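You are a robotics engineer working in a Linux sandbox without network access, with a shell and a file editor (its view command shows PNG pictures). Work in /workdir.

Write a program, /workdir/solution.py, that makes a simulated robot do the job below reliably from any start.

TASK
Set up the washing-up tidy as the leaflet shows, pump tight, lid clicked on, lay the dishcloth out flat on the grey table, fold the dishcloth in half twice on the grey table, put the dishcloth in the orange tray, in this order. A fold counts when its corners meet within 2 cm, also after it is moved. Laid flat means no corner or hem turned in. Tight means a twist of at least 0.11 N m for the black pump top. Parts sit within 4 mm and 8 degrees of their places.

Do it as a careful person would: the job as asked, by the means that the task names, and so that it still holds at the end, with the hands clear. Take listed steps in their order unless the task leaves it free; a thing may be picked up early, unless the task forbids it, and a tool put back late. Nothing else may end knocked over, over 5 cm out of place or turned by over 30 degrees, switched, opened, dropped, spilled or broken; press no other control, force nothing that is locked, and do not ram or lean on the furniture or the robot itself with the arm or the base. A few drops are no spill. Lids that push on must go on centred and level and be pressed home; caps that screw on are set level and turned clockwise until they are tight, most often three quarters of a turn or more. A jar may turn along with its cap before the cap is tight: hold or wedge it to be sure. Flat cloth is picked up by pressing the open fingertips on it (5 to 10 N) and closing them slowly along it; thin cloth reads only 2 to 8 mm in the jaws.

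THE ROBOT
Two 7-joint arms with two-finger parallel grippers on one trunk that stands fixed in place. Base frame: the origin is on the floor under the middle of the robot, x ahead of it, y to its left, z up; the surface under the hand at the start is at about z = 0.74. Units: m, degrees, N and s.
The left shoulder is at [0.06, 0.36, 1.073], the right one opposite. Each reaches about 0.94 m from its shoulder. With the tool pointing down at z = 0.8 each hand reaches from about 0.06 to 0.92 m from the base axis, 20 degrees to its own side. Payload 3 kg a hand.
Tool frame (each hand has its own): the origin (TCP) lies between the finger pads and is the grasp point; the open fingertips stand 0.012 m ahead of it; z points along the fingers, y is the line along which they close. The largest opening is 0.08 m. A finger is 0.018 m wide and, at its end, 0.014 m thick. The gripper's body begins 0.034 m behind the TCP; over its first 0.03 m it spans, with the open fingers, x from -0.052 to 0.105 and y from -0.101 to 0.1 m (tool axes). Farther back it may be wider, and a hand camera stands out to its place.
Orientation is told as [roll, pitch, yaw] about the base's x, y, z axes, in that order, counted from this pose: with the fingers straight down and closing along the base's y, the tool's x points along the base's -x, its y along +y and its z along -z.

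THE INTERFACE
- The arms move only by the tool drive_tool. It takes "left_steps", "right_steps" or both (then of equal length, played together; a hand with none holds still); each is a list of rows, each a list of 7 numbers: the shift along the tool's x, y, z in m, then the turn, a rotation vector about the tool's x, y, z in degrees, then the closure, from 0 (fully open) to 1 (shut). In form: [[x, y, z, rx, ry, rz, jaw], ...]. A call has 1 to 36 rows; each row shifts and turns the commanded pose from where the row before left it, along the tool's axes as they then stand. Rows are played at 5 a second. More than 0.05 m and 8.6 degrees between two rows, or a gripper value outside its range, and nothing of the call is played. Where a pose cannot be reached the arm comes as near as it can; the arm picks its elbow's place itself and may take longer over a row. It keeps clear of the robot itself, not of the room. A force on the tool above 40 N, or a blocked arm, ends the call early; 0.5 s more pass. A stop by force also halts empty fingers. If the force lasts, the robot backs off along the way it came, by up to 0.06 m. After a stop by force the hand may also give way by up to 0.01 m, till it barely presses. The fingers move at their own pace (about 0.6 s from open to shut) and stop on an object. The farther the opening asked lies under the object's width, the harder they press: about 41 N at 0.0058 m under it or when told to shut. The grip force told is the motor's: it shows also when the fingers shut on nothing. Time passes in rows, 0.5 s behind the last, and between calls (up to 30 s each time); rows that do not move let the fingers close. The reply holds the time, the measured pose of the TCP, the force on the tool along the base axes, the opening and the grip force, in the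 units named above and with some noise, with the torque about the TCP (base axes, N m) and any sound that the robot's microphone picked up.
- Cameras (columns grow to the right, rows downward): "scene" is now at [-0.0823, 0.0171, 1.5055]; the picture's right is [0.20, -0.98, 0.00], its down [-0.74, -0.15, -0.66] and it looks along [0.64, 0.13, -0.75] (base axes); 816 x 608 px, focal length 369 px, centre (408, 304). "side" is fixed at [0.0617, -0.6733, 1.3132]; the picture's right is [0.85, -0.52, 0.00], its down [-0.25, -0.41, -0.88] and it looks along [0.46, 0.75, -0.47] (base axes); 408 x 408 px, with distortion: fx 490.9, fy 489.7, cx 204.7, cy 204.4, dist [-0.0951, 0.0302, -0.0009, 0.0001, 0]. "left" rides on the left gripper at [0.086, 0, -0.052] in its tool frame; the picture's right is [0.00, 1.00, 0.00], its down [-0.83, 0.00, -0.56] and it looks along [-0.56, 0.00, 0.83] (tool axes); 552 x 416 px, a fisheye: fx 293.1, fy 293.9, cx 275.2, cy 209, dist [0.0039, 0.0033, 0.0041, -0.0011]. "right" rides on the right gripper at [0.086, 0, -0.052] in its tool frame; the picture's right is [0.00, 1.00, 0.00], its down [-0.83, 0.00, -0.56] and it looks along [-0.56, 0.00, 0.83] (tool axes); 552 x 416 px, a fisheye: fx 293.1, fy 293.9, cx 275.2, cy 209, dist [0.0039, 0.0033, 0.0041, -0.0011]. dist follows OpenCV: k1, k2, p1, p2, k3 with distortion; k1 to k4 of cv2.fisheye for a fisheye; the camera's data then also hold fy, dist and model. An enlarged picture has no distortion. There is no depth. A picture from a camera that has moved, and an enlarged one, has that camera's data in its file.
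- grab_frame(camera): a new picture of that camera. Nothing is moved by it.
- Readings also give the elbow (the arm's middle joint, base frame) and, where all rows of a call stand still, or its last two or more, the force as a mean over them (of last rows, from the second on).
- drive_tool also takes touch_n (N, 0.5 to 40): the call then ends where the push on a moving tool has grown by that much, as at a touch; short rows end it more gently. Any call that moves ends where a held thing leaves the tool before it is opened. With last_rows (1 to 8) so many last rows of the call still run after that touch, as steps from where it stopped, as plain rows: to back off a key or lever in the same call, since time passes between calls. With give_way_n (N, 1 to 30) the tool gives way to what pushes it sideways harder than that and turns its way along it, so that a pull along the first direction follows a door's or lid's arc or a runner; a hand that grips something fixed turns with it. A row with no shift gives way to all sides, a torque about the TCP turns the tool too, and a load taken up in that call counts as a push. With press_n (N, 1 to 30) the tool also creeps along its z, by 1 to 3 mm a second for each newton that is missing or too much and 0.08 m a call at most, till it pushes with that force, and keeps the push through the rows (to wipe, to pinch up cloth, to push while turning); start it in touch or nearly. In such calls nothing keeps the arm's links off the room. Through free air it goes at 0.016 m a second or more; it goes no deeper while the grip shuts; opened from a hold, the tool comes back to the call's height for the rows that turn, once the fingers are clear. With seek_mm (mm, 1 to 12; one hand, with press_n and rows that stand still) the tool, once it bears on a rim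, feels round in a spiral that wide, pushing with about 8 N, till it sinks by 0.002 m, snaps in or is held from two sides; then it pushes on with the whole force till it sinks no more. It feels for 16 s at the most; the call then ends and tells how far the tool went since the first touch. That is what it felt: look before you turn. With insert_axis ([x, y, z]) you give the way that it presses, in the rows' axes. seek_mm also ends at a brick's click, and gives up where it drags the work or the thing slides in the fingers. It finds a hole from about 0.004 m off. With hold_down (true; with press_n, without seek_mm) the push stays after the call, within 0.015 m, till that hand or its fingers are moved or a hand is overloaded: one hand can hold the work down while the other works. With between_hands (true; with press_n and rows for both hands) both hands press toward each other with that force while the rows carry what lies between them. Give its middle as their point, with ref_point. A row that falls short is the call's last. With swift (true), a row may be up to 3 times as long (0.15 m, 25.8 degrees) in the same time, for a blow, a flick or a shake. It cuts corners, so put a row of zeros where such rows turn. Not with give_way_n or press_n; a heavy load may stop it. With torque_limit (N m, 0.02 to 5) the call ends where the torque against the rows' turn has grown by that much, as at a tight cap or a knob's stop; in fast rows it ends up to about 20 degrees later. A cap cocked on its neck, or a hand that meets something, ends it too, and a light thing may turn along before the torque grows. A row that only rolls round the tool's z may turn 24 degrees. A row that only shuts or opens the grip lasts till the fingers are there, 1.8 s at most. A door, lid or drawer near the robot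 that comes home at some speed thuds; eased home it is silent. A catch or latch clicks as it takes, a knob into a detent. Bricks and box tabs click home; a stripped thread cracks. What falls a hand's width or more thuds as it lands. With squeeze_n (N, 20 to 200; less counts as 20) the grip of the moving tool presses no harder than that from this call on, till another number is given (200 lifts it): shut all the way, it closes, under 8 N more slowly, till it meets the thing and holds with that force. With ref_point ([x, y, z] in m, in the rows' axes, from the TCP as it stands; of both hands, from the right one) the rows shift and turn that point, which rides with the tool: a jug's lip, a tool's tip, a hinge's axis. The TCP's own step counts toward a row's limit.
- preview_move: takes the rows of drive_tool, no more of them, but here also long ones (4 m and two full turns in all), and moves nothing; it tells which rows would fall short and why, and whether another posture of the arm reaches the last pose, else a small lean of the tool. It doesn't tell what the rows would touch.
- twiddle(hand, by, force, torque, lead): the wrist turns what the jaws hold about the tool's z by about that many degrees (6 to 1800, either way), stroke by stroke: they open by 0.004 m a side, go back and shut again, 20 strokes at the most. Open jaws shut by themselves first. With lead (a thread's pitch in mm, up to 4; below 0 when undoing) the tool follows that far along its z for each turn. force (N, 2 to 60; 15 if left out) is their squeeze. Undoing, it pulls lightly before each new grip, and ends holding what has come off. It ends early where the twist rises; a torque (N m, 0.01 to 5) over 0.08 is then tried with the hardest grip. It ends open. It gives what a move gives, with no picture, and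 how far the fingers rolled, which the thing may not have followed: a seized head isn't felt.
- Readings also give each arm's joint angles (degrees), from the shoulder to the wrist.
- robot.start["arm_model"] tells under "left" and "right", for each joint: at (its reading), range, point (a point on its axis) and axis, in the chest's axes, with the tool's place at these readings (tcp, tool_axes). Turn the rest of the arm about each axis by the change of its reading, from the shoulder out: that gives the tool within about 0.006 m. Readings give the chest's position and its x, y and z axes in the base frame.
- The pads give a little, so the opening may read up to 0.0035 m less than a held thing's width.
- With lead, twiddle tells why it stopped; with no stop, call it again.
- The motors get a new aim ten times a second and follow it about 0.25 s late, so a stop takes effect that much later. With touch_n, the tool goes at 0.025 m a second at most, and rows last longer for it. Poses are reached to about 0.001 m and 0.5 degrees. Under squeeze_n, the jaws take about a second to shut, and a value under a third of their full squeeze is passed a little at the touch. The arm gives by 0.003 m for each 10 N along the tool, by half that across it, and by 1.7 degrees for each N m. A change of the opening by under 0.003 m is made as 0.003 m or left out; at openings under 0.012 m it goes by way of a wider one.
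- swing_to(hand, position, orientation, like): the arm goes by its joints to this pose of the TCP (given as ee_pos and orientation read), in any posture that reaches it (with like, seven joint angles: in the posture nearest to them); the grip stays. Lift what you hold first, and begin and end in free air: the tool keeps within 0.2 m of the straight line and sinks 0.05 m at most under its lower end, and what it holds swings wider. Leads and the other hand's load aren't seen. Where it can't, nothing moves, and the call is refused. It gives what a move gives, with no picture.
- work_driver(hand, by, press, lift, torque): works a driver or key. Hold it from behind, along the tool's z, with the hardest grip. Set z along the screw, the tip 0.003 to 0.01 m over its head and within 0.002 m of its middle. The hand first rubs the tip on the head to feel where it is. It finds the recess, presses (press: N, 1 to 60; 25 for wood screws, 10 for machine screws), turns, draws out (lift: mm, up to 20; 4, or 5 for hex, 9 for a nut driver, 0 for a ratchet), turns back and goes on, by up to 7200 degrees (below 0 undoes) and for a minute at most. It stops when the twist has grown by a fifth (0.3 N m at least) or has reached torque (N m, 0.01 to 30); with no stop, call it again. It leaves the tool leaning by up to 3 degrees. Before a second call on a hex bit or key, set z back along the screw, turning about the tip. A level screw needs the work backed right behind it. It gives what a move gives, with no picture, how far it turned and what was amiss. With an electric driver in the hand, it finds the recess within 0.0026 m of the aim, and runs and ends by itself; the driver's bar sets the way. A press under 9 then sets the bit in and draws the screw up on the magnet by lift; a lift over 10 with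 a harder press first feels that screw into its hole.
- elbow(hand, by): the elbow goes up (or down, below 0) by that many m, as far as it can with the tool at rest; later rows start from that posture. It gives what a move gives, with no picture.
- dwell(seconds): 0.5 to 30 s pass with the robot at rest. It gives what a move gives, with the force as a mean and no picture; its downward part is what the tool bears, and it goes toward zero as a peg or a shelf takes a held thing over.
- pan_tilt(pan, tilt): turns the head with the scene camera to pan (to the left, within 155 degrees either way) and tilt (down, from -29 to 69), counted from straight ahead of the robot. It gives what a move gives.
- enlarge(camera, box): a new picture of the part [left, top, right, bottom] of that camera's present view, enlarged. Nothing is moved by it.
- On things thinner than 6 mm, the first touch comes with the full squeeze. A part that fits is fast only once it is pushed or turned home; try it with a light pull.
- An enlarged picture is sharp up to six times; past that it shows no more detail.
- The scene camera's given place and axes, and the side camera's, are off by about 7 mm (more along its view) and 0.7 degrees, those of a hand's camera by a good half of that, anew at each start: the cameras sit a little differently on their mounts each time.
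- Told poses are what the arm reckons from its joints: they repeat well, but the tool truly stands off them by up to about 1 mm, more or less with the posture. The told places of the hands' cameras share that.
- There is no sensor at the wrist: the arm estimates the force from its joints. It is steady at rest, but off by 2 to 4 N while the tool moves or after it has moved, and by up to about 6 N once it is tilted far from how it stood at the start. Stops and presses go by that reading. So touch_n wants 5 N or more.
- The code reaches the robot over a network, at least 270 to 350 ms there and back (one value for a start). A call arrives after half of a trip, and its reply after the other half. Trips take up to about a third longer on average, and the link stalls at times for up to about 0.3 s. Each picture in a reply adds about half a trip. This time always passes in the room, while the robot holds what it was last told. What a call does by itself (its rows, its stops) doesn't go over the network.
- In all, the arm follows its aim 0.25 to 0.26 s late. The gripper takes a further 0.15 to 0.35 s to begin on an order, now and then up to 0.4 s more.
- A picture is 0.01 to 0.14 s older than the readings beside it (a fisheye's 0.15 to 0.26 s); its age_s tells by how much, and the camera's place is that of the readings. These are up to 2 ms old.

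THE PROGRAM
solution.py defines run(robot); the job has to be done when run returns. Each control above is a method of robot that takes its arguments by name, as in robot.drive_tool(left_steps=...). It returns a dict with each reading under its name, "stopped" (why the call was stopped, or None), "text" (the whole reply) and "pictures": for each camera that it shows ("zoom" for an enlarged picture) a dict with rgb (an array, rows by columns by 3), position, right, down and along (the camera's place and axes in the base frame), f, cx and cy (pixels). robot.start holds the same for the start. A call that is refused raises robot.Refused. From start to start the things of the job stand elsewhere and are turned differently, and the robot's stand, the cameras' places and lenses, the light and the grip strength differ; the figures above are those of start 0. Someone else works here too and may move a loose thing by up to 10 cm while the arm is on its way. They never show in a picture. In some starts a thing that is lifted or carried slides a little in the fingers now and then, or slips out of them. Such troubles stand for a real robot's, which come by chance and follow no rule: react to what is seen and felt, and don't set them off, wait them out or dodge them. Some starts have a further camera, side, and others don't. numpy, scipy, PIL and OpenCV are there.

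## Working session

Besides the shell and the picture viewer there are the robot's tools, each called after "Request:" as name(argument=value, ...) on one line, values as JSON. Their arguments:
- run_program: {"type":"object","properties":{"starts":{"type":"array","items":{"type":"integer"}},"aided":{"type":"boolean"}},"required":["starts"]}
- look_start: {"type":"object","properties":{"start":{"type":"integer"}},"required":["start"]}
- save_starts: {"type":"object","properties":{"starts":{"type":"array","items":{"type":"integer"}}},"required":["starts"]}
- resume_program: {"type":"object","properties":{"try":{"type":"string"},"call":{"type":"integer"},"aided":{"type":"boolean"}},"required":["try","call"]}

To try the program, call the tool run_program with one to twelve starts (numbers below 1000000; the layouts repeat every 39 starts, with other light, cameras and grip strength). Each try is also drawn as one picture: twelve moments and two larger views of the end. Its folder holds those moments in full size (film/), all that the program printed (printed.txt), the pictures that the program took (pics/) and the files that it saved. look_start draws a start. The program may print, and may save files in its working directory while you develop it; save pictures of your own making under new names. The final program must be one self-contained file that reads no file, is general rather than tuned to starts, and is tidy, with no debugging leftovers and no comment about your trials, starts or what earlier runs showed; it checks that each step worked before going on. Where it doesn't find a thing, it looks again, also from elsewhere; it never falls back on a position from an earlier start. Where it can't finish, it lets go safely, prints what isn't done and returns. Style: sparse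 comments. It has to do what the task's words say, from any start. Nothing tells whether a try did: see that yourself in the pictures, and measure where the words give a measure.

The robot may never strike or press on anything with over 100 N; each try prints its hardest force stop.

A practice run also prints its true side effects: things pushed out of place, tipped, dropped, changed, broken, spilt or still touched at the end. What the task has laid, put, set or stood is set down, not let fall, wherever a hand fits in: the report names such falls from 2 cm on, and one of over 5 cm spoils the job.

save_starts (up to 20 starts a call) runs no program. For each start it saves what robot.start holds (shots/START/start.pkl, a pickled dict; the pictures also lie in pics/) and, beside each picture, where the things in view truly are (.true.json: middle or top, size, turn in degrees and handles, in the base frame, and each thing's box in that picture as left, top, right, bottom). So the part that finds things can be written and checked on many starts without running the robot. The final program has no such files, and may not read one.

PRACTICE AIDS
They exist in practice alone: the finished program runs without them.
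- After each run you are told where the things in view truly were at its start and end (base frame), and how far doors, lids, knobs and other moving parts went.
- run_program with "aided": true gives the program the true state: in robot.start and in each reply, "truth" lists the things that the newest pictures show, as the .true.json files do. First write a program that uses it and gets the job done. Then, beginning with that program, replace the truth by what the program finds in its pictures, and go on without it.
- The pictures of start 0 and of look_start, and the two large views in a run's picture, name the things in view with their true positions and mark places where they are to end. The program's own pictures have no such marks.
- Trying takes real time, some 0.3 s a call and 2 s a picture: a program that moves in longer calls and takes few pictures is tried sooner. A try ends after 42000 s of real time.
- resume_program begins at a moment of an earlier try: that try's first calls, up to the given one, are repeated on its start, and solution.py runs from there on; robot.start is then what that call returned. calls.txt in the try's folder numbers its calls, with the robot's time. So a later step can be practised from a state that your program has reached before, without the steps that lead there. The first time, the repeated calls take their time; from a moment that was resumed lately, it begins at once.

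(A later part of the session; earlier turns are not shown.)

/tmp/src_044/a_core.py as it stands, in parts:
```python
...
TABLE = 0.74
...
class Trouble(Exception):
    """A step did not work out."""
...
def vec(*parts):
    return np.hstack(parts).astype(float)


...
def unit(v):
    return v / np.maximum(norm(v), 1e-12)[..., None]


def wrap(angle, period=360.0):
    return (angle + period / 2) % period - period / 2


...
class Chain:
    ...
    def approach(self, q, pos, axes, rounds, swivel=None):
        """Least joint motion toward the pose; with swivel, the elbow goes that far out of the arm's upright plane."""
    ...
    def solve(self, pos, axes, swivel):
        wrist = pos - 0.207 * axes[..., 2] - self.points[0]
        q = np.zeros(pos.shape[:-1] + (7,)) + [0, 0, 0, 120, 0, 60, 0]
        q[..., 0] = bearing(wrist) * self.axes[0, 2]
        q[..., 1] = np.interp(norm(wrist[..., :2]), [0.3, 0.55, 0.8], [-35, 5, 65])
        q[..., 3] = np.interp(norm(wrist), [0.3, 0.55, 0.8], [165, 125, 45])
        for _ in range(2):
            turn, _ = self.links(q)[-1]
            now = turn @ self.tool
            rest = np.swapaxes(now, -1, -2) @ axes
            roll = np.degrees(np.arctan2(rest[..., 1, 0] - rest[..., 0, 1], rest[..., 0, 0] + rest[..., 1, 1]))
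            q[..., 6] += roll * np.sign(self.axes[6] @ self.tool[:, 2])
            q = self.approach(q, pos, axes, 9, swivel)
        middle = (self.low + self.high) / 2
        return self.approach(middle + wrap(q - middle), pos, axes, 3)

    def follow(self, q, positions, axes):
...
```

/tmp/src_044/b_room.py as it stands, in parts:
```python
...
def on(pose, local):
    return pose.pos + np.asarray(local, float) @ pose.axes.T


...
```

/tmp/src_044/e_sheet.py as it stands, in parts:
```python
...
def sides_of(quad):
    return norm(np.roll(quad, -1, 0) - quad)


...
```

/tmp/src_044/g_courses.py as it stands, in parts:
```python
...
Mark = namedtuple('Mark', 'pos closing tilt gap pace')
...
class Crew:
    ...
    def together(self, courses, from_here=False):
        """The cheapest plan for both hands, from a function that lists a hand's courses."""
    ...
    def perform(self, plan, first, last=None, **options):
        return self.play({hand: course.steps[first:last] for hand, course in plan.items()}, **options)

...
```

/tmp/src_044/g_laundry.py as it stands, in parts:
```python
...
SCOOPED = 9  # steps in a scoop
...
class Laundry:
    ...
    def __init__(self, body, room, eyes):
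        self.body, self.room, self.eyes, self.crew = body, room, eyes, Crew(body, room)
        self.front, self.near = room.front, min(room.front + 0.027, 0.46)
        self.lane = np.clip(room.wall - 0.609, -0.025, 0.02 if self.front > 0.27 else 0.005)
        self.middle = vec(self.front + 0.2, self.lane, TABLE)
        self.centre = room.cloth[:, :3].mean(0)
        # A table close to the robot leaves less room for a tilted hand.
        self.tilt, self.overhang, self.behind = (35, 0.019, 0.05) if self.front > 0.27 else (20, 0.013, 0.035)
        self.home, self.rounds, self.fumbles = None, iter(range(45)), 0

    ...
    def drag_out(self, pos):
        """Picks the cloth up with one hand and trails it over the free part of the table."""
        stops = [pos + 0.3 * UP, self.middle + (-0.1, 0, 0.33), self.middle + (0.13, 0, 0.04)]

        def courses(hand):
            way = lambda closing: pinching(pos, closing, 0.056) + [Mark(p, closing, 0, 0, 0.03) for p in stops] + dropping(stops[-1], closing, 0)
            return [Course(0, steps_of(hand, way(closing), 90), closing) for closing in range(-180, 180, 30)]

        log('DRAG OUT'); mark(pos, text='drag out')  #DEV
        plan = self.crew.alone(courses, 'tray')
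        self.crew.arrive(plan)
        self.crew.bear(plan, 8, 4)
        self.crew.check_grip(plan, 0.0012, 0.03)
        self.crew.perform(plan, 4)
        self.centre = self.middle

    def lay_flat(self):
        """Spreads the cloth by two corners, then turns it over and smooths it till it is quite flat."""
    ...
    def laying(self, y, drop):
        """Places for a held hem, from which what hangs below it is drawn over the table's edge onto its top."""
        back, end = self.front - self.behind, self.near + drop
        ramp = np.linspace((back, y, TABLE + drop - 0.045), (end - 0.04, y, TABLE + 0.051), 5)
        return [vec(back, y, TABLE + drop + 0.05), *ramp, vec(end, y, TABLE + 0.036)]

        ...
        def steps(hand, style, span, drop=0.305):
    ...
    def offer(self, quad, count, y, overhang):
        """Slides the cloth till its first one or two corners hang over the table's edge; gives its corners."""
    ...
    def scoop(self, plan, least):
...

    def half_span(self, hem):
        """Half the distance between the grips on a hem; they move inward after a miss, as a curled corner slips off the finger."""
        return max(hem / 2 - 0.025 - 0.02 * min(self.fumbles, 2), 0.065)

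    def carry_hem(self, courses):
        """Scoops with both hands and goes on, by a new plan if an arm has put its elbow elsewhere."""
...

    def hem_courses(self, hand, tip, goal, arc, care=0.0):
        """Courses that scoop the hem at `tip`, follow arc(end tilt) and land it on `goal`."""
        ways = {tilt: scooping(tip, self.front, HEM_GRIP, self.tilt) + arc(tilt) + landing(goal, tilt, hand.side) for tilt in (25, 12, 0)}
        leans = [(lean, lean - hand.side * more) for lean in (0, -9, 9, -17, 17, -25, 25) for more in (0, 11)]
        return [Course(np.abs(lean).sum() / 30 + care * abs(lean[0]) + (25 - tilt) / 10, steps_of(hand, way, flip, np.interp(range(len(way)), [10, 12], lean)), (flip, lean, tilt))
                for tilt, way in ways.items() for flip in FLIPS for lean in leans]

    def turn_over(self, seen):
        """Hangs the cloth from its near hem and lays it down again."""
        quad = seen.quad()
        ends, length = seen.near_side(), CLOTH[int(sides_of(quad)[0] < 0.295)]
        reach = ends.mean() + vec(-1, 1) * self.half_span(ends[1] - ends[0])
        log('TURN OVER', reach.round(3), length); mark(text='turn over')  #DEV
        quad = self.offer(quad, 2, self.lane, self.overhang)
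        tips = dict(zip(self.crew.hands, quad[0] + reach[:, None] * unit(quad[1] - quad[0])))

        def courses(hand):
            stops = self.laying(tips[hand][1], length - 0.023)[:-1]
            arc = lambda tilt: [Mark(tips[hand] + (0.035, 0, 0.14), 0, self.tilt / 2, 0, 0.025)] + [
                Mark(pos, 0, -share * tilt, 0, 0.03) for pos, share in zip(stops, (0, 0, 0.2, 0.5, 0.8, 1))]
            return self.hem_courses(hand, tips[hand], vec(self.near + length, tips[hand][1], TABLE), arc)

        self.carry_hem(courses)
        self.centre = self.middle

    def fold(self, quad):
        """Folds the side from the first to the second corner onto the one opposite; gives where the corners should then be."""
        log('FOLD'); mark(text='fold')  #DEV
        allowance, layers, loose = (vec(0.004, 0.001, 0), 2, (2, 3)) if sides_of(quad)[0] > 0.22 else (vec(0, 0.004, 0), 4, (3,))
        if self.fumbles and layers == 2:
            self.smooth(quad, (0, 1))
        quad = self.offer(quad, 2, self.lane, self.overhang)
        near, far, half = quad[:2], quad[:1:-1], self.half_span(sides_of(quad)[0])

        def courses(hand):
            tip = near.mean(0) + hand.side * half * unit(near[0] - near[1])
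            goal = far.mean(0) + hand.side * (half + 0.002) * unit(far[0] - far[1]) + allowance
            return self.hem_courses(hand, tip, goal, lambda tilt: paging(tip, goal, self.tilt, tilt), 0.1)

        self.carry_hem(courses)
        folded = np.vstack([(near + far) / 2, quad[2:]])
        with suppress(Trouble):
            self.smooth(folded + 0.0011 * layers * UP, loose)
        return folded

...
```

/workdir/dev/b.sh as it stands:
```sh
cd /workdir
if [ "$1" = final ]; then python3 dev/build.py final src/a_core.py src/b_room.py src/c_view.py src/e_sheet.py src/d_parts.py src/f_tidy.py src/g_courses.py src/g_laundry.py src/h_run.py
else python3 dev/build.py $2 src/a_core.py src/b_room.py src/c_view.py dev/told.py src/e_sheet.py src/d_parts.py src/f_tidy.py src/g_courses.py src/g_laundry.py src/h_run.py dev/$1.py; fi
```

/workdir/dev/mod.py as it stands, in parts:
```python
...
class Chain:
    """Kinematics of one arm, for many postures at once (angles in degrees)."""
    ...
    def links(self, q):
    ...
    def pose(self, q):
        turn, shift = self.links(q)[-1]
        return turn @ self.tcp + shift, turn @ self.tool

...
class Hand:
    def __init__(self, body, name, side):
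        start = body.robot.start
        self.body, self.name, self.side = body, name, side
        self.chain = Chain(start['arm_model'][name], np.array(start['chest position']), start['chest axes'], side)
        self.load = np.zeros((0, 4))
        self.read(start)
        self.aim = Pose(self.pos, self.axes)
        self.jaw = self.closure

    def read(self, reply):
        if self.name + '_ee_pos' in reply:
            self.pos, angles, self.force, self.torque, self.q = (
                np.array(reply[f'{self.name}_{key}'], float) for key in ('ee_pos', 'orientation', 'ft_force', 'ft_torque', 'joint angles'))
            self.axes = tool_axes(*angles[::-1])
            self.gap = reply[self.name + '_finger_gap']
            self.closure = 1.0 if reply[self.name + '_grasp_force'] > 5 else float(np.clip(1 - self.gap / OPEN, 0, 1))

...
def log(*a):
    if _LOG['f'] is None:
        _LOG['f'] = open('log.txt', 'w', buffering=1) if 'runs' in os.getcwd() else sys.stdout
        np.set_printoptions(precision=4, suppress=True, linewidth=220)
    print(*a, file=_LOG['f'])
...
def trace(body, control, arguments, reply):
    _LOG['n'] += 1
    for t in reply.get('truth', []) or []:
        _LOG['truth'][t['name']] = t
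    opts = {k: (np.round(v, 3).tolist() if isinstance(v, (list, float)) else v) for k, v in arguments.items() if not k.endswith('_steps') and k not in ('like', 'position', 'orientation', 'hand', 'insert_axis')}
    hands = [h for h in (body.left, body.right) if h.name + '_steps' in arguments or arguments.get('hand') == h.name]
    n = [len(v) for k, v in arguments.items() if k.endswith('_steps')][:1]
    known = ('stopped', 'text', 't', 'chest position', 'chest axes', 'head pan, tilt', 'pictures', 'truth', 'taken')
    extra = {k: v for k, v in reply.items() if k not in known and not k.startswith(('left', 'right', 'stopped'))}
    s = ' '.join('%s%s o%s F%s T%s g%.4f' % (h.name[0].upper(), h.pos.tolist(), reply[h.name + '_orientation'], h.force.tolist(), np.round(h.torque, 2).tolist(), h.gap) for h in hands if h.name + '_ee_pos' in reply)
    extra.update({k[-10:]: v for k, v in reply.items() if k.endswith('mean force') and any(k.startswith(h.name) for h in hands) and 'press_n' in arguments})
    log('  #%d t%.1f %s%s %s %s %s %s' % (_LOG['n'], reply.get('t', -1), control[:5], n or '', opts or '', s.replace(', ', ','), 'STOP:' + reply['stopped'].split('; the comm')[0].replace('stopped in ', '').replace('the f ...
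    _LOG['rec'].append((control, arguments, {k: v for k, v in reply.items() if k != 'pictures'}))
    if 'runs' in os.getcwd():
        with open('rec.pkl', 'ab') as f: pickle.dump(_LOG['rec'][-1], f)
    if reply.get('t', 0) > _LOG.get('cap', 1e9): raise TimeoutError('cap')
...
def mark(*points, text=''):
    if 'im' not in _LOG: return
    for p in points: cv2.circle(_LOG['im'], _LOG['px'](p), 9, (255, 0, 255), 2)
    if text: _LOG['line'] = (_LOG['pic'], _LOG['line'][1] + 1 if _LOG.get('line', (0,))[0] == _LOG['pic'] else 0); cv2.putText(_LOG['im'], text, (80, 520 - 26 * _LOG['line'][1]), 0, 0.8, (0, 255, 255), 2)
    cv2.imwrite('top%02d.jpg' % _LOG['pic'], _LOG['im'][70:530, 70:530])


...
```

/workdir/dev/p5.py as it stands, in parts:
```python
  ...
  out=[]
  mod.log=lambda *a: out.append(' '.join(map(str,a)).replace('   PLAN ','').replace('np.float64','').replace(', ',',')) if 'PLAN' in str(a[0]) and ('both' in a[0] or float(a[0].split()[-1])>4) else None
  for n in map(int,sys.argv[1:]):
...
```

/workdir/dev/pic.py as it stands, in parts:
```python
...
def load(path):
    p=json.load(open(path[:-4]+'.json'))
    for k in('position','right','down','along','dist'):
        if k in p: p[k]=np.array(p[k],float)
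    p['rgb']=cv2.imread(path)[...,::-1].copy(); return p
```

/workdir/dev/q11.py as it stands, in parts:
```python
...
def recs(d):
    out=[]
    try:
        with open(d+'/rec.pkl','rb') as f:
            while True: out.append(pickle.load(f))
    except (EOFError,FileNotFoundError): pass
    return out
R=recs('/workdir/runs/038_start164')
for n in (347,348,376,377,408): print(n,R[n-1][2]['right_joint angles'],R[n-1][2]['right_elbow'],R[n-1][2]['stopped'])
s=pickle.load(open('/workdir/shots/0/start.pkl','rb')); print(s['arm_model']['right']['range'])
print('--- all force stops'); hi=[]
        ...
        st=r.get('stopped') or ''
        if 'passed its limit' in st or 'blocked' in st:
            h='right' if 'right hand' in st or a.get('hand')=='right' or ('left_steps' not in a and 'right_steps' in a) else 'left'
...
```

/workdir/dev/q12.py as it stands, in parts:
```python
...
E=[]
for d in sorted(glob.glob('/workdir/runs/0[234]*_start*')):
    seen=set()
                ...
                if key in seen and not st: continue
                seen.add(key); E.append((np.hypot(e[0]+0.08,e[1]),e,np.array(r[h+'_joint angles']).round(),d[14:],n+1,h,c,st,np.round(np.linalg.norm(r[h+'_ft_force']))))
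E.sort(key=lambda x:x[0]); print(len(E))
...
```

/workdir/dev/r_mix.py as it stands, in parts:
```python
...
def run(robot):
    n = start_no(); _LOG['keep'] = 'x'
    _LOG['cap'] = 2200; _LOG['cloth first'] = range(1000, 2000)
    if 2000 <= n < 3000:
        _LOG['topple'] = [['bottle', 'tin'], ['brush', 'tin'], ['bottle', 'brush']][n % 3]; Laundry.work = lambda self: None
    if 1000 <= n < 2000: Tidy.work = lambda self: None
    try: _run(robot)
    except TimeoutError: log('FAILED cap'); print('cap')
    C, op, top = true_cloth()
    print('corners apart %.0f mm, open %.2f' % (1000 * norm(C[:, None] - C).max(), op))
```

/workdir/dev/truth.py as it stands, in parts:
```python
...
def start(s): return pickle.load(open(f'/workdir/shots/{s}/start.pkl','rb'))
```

```bash
cd /workdir/dev; cat > q13.py <<'E'
import pickle,glob,numpy as np,sys
from mod import *
np.set_printoptions(suppress=True,linewidth=200,precision=2)
exec(open('q11.py').read().split("R=recs")[0])
s=pickle.load(open('/workdir/shots/0/start.pkl','rb'))
ch={h:Chain(s['arm_model'][h],np.array(s['chest position']),s['chest axes'],sd) for h,sd in (('left',1),('right',-1))}
def jac(c,q):
    fr=c.links(q); P=np.array([t@p+sh for (t,sh),p in zip(fr,c.points)]); H=np.array([t@a for (t,_),a in zip(fr,c.axes)]); now=c.pose(q)[0]
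    return np.c_[np.cross(H,now-P),0.3*H].T
E=[]
for d in sorted(glob.glob('/workdir/runs/0[234]*_start*')):
    if int(d[14:17])<28: continue
    for n,(c,a,r) in enumerate(recs(d)):
        for h in ('left','right'):
            if h+'_steps' in a and h+'_ee_pos' in r and r[h+'_ee_pos'][2]<0.757 and max(map(abs,r[h+'_orientation'][:2]))<10:
                q=np.array(r[h+'_joint angles']); st=r.get('stopped') or ''; st='passed its limit' in st and (h+' hand' in st or len([k for k in a if 'steps' in k])==1)
                E.append((np.linalg.svd(jac(ch[h],q))[1][-1],q.round(),d[14:].replace('start',''),n+1,h[0],st,np.round(r[h+'_ft_force'][2]),np.array(r[h+'_ee_pos'])[:2]))
print(len(E),np.percentile([x[0] for x in E],[1,5,25,50]))
print('stops',[round(x[0],3) for x in E if x[5]])
last=None
for x in sorted([x for x in E if abs(x[1][2])>60 or abs(x[1][4])>60 and x[1][5]<30],key=lambda x:(x[2],x[3])):
    if last and last[2]==x[2] and x[3]-last[3]<3 and not x[5] or x[2]=='038_164' and x[3]>380: last=x; continue
    last=x; print('%.3f'%x[0],*x[1:])
E
python3 q13.py | cut -c1-130 | head -70
```

```text
3016 [0.1 0.1 0.1 0.1]
stops [np.float64(0.062), np.float64(0.064), np.float64(0.085), np.float64(0.122), np.float64(0.063), np.float64(0.069), np.float6
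0.072 [100.  33. -45. 149.  76.  24.  45.] 029_44 196 r False -2.0 [ 0.4 -0.1]
0.071 [  96.   32.  -44.  149.   75.   23. -107.] 029_46 132 r False 0.0 [ 0.4 -0.1]
0.069 [ 96.  32. -45. 150.  77.  22.  39.] 030_84 122 r False 1.0 [ 0.4 -0.2]
0.070 [  96.   32.  -44.  149.   75.   22. -107.] 030_91 137 r False 0.0 [ 0.4 -0.1]
0.064 [ 94.  30. -42. 152.  77.  20.  10.] 031_119 420 r False 1.0 [ 0.4 -0.2]
0.078 [ 97.  35. -47. 148.  76.  26.  41.] 031_83 252 r False 0.0 [ 0.4 -0.1]
0.077 [ 97.  35. -47. 148.  76.  25.  41.] 031_83 299 r False -1.0 [ 0.4 -0.1]
0.078 [ 97.  35. -47. 148.  76.  26.  41.] 031_83 414 r False 0.0 [ 0.4 -0.1]
0.078 [ 97.  35. -47. 148.  76.  26.  41.] 031_83 460 r False 1.0 [ 0.4 -0.1]
0.071 [ 95.  33. -45. 150.  77.  23.   9.] 035_1059 137 r False 2.0 [ 0.4 -0.2]
0.067 [ 94.  31. -44. 151.  76.  22. -51.] 035_1059 527 r False 1.0 [ 0.4 -0.2]
0.070 [  95.   32.  -44.  150.   75.   22. -108.] 035_1060 291 r False -0.0 [ 0.4 -0.1]
0.071 [  97.   32.  -43.  149.   74.   22. -104.] 035_1060 331 r False 1.0 [ 0.4 -0.1]
0.063 [-70. -30. 136. 154.  82.  21. -48.] 035_1061 201 l False 37.0 [0.3 0.1]
0.063 [-70. -30. 136. 154.  82.  21. -47.] 035_1061 205 l True 2.0 [0.3 0.1]
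0.066 [ 93.  31. -44. 152.  78.  21. -24.] 038_157 303 r False 1.0 [ 0.4 -0.2]
0.072 [  96.   33.  -44.  149.   75.   23. -107.] 038_161 325 r False 1.0 [ 0.4 -0.1]
0.067 [  96.   31.  -42.  150.   75.   21. -106.] 038_161 436 r False 0.0 [ 0.4 -0.1]
0.074 [  97.   33.  -45.  148.   74.   24. -106.] 038_161 482 r False 1.0 [ 0.4 -0.1]
0.077 [ 98.  35. -47. 148.  76.  26.  43.] 038_161 490 l False 2.0 [0.4 0.1]
0.069 [ 94.  32. -44. 150.  76.  22. -22.] 038_162 332 r False 3.0 [ 0.4 -0.2]
0.069 [-70. -32. 133. 154.  84.  24.  74.] 038_164 348 r True 2.0 [ 0.3 -0.1]
0.068 [-69. -32. 132. 154.  84.  23.  75.] 038_164 351 r False -0.0 [ 0.3 -0.1]
0.057 [-79. -28. 141. 154.  80.  18.  46.] 038_164 376 r False 18.0 [ 0.3 -0.1]
0.057 [-79. -28. 141. 154.  80.  18.  46.] 038_164 377 r True 2.0 [ 0.3 -0.1]
0.057 [-79. -28. 141. 154.  80.  18.  46.] 038_164 380 r False 3.0 [ 0.3 -0.1]
0.064 [ 88.  30. -42. 152.  76.  20.   5.] 044_1056 194 r False 1.0 [ 0.4 -0.2]
0.066 [-85. -31. 138. 150.  76.  21. -70.] 044_1056 238 r False 19.0 [ 0.4 -0.1]
0.072 [ 97.  33. -46. 150.  77.  24.  11.] 044_1058 100 r False 3.0 [ 0.4 -0.1]
0.072 [ 97.  33. -46. 150.  76.  24.  11.] 044_1058 119 r False 2.0 [ 0.4 -0.1]
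0.075 [ 98.  34. -46. 148.  76.  24.  43.] 044_1058 160 r False 2.0 [ 0.4 -0.1]
0.074 [ 98.  34. -46. 149.  77.  25.  41.] 044_1058 200 r False 1.0 [ 0.4 -0.1]
0.075 [ 98.  34. -46. 149.  76.  25.  42.] 044_1058 241 r False -0.0 [ 0.4 -0.1]
0.073 [ 98.  34. -46. 149.  77.  24.  42.] 044_1058 281 r False 3.0 [ 0.4 -0.1]
0.080 [100.  36. -48. 147.  77.  27.  74.] 044_1058 289 l False 0.0 [0.4 0.1]
0.074 [ 98.  34. -46. 149.  76.  24.  43.] 044_1058 323 r False 1.0 [ 0.4 -0.1]
0.074 [ 97.  34. -46. 149.  76.  24.  12.] 044_1058 365 r False 1.0 [ 0.4 -0.1]
0.075 [ 98.  34. -46. 148.  77.  25.  42.] 044_1058 406 r False 2.0 [ 0.4 -0.1]
0.073 [ 97.  34. -46. 149.  77.  24.  11.] 044_1058 448 r False 2.0 [ 0.4 -0.1]
0.074 [ 98.  34. -46. 149.  76.  24.  43.] 044_1058 490 r False -0.0 [ 0.4 -0.1]
0.074 [ 97.  34. -46. 149.  76.  24.  12.] 044_1058 532 r False 1.0 [ 0.4 -0.1]
0.076 [ 98.  34. -46. 148.  76.  25.  42.] 044_1058 573 r False 3.0 [ 0.4 -0.1]
0.078 [ 99.  35. -47. 148.  76.  26.  43.] 044_1058 581 l False 1.0 [0.4 0.1]
0.075 [ 98.  34. -46. 148.  75.  24.  44.] 044_1059 131 r False 1.0 [ 0.4 -0.1]
0.074 [ 94.  34. -46. 150.  77.  24.  37.] 044_1059 167 r False 1.0 [ 0.4 -0.2]
0.074 [ 95.  34. -47. 150.  78.  25.  37.] 044_1059 185 r False 0.0 [ 0.4 -0.2]
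0.070 [ 96.  32. -45. 150.  77.  23.  10.] 044_1059 222 r False 2.0 [ 0.4 -0.1]
0.071 [ 96.  33. -45. 150.  77.  23.  10.] 044_1059 260 r False 0.0 [ 0.4 -0.1]
0.071 [ 95.  32. -45. 150.  76.  23.  10.] 044_1059 298 r False 2.0 [ 0.4 -0.1]
0.068 [ 94.  32. -44. 151.  77.  22. -51.] 044_1059 337 r False 1.0 [ 0.4 -0.2]
0.072 [ 96.  33. -45. 150.  77.  23.  10.] 044_1059 375 r False 1.0 [ 0.4 -0.1]
0.069 [ 94.  32. -44. 150.  76.  22. -51.] 044_1059 413 r False 0.0 [ 0.4 -0.2]
0.071 [ 96.  33. -45. 150.  77.  23.  10.] 044_1059 451 r False 1.0 [ 0.4 -0.1]
0.068 [ 94.  32. -44. 151.  77.  22. -51.] 044_1059 489 r False 1.0 [ 0.4 -0.2]
0.070 [ 95.  32. -45. 150.  76.  23.  10.] 044_1059 527 r False 2.0 [ 0.4 -0.2]
0.069 [ 94.  32. -44. 150.  76.  22. -51.] 044_1059 565 r False 0.0 [ 0.4 -0.2]
0.071 [ 95.  33. -45. 150.  76.  23.  10.] 044_1059 603 r False -0.0 [ 0.4 -0.1]
0.072 [  96.   33.  -44.  149.   75.   23. -107.] 044_1060 200 r False -0.0 [ 0.4 -0.1]
0.073 [  97.   33.  -45.  149.   75.   24. -107.] 044_1060 219 r False -2.0 [ 0.4 -0.1]
0.072 [  96.   33.  -45.  149.   75.   23. -107.] 044_1060 261 r False -0.0 [ 0.4 -0.1]
0.079 [100.  36. -47. 147.  76.  26.  44.] 044_1060 269 l False 2.0 [0.4 0.1]
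0.074 [  97.   34.  -45.  148.   75.   24. -106.] 044_1060 305 r False 0.0 [ 0.4 -0.1]
0.078 [100.  35. -48. 148.  77.  26.  72.] 044_1060 313 l False 2.0 [0.4 0.1]
0.072 [  97.   33.  -45.  149.   76.   24. -107.] 044_1060 350 r False -2.0 [ 0.4 -0.1]
0.073 [  96.   33.  -44.  148.   75.   24. -106.] 044_1060 394 r False -0.0 [ 0.4 -0.1]
0.079 [ 99.  36. -48. 148.  77.  26.  42.] 044_1060 402 l False 2.0 [0.4 0.1]
0.069 [  94.   32.  -44.  150.   76.   22. -111.] 044_1060 438 r False 1.0 [ 0.4 -0.2]
0.072 [  96.   33.  -44.  149.   75.   23. -106.] 044_1060 481 r False -1.0 [ 0.4 -0.1]
```

```bash
cd /workdir; python3 - <<'E'
import re
p='src/a_core.py'; s=open(p).read()
s=s.replace("""            q = self.approach(q, pos, axes, 9, swivel)
        middle =""","""            q = self.approach(q, pos, axes, 9, swivel)
        # Of the two shoulder postures with the same elbow, the one with the upper arm rolled over presses unsteadily.
        q[..., :3] = np.where(np.abs(wrap(q[..., 2:3])) > 100, q[..., :3] * (1, -1, 1) + (180, 0, 180), q[..., :3])
        middle =""")
open(p,'w').write(s)
p='src/g_laundry.py'; s=open(p).read()
a=s.index("    def half_span(self, hem):"); b=s.index("    def hem_courses(")
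s=s[:a]+'''    def carry_hem(self, hem, courses_at):
        """Scoops a hem of this length as far inside its corners as both hands can, since a corner slips off the finger, and goes on."""
        for inset in np.arange(0.04 + 0.015 * min(self.fumbles, 2), 0.02, -0.0075):
            courses = lambda hand: courses_at(hand, hand.side * max(hem / 2 - inset, 0.065))
            with suppress(Trouble):
                plan = self.crew.together(courses)
                break
        else:
            raise Trouble('the hands cannot reach the hem together')
        log('   inset %.0f' % (1000 * inset))  #DEV
        self.scoop(plan, 0.0012)
        if all(abs(hand.q[2] - course.station.q[2]) < 20 for hand, course in plan.items()):
            return self.crew.perform(plan, SCOOPED)
        log('   REPLAN')  #DEV
        # An arm has put its elbow elsewhere than planned.
        rest = lambda hand: [c._replace(steps=c.steps[SCOOPED:]) for c in courses(hand) if c.tag[0] == plan[hand].tag[0]]
        self.crew.perform(self.crew.together(rest, from_here=True), 0)

'''+s[b:]
a=s.index("        reach = ends.mean() + vec(-1, 1)"); b=s.index("        self.centre = self.middle\n\n    def fold")
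s=s[:a]+'''        log('TURN OVER', ends.round(3), length); mark(text='turn over')  #DEV
        quad = self.offer(quad, 2, self.lane, self.overhang)

        def courses(hand, offset):
            tip = quad[0] + (ends.mean() - offset) * unit(quad[1] - quad[0])
            arc = lambda tilt: [Mark(tip + (0.035, 0, 0.14), 0, self.tilt / 2, 0, 0.025)] + [
                Mark(pos, 0, -share * tilt, 0, 0.03) for pos, share in zip(self.laying(tip[1], length - 0.023), (0, 0, 0.2, 0.5, 0.8, 1))]
            return self.hem_courses(hand, tip, vec(self.near + length, tip[1], TABLE), arc)

        self.carry_hem(ends[1] - ends[0], courses)
'''+s[b:]
s=s.replace("""        allowance, layers, loose = (vec(0.004, 0.001, 0), 2, (2, 3)) if sides_of(quad)[0] > 0.22 else (vec(0, 0.004, 0), 4, (3,))
""","""        first = sides_of(quad)[0] > 0.22
        allowance, shift, layers, loose = (vec(0.0055, 0.001, 0), 0, 2, (2, 3)) if first else (vec(0, 0.004, 0), 0.006, 4, (3,))
""").replace("if self.fumbles and layers == 2:","if self.fumbles and first:")
s=s.replace("""        near, far, half = quad[:2], quad[:1:-1], self.half_span(sides_of(quad)[0])

        def courses(hand):
            tip = near.mean(0) + hand.side * half * unit(near[0] - near[1])
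            goal = far.mean(0) + hand.side * (half + 0.002) * unit(far[0] - far[1]) + allowance
""","""        near, far = quad[:2], quad[:1:-1]

        def courses(hand, offset):
            tip = near.mean(0) + (offset - shift) * unit(near[0] - near[1])
            goal = far.mean(0) + (offset - shift + 0.002 * hand.side) * unit(far[0] - far[1]) + allowance
""").replace("""self.tilt, tilt), 0.1)

        self.carry_hem(courses)""","""self.tilt, tilt), 0.1)

        self.carry_hem(sides_of(quad)[0], courses)""")
open(p,'w').write(s)
E
sh dev/b.sh r_mix mod; cd dev; sed -i "s/if 'PLAN' in str(a\[0\]) and ('both' in a\[0\] or float(a\[0\].split()\[-1\])>4)/if 'inset' in str(a[0]) or 'PLAN' in str(a[0]) and ('both' in a[0] or float(a[0].split()[-1])>4)/" p5.py
(python3 p5.py 0 1 5 > /tmp/p5a.txt 2>&1 &  python3 p5.py 8 12 3 > /tmp/p5b.txt 2>&1; wait); cat /tmp/p5a.txt /tmp/p5b.txt | sed -E 's/\((-?90),\([-0-9,]+\),([0-9]+)\)/t\2/g; s/ +/ /g'
```

```text
0 0.39 0.60 0.33 t 318 cpu 10 T | both 7.3 t0 t12 apart 0.024 | inset 40 | M | F | both 2.9 t25 t25 apart 0.043 | inset 40 | F | both 3.6 t25 t25 apart 0.016 | inset 40 | S
0 0.39 0.60 0.275 t 159 cpu 4 T | both 4.2 t25 t25 apart 0.031 | inset 40 | M | W | both 0.6 150 0 apart 0.085 | !!! end
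1 0.29 0.55 0.33 t 303 cpu 11 T | both 50.1 t0 t12 apart 0.019 | both 10.9 t0 t12 apart 0.009 | inset 32 | M | F | both 6.5 t25 t25 apart 0.036 | inset 40 | F | both 6.1 t25 t25 apart 0.016 | inset 40 | S
1 0.29 0.55 0.275 t 139 cpu 4 T | both 8.1 t25 t25 apart 0.016 | inset 40 | M | W | both 1.3 -120 -30 apart 0.097 | !!! end
5 0.34 0.60 0.33 t 320 cpu 10 T | both 8.1 t0 t12 apart 0.020 | inset 40 | M | F | both 3.9 t25 t25 apart 0.032 | inset 40 | F | both 3.8 t25 t25 apart 0.016 | inset 40 | S
5 0.34 0.60 0.275 t 148 cpu 4 T | both 5.4 t25 t25 apart 0.024 | inset 40 | M | W | both 1.1 -120 -150 apart 0.039 | !!! end
8 0.24 0.60 0.33 t 313 cpu 10 T | both 12.0 t0 t12 apart 0.010 | inset 40 | M | F | both 8.3 t25 t25 apart 0.020 | inset 40 | F | both 8.7 t25 t0 apart 0.012 | inset 40 | S
8 0.24 0.60 0.275 t 145 cpu 4 T | both 8.7 t25 t25 apart 0.027 | inset 40 | M | W | both 3.2 -120 30 apart 0.049 | !!! end
12 0.44 0.55 0.33 t 285 cpu 10 T | both 7.6 t0 t0 apart 0.036 | inset 40 | M | F | both 4.7 t12 t12 apart 0.062 | inset 40 | F | both 3.6 t25 t25 apart 0.016 | inset 40 | S
12 0.44 0.55 0.275 t 138 cpu 4 T | both 4.8 t12 t12 apart 0.065 | inset 40 | M | W | both 1.2 -90 0 apart 0.048 | !!! end
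3 0.29 0.55 0.33 t 303 cpu 11 T | both 50.1 t0 t12 apart 0.019 | both 10.9 t0 t12 apart 0.009 | inset 32 | M | F | both 6.4 t25 t25 apart 0.036 | inset 40 | F | both 6.1 t25 t25 apart 0.016 | inset 40 | S
3 0.29 0.55 0.275 t 139 cpu 4 T | both 8.1 t25 t25 apart 0.016 | inset 40 | M | W | both 1.2 -120 0 apart 0.097 | !!! end
```

```bash
cd /workdir; sed -i 's/iter(range(45))/iter(range(80))/' src/g_laundry.py; sed -i "s/_LOG\['cap'\] = 2200/_LOG['cap'] = 3200/" dev/r_mix.py; sh dev/b.sh r_mix mod; sh dev/b.sh r_mix; cd dev; S=2028 timeout 500 python3 p4.py 0 x 2>&1 | grep -vE '^\s+#' | tail -8
```

```text
   short by -0.0060
   SEEN lid fit 2.00 at [0.7358 0.468  0.815 ] yaw 10 moved [0. 0.]
   short by -0.0060
DONE setting up the tidy
DONE laying out, folding and stowing the dishcloth
The tidy is set up and the folded dishcloth is in the tray.
corners apart 0 mm, open 0.00
78.53876113891602
```

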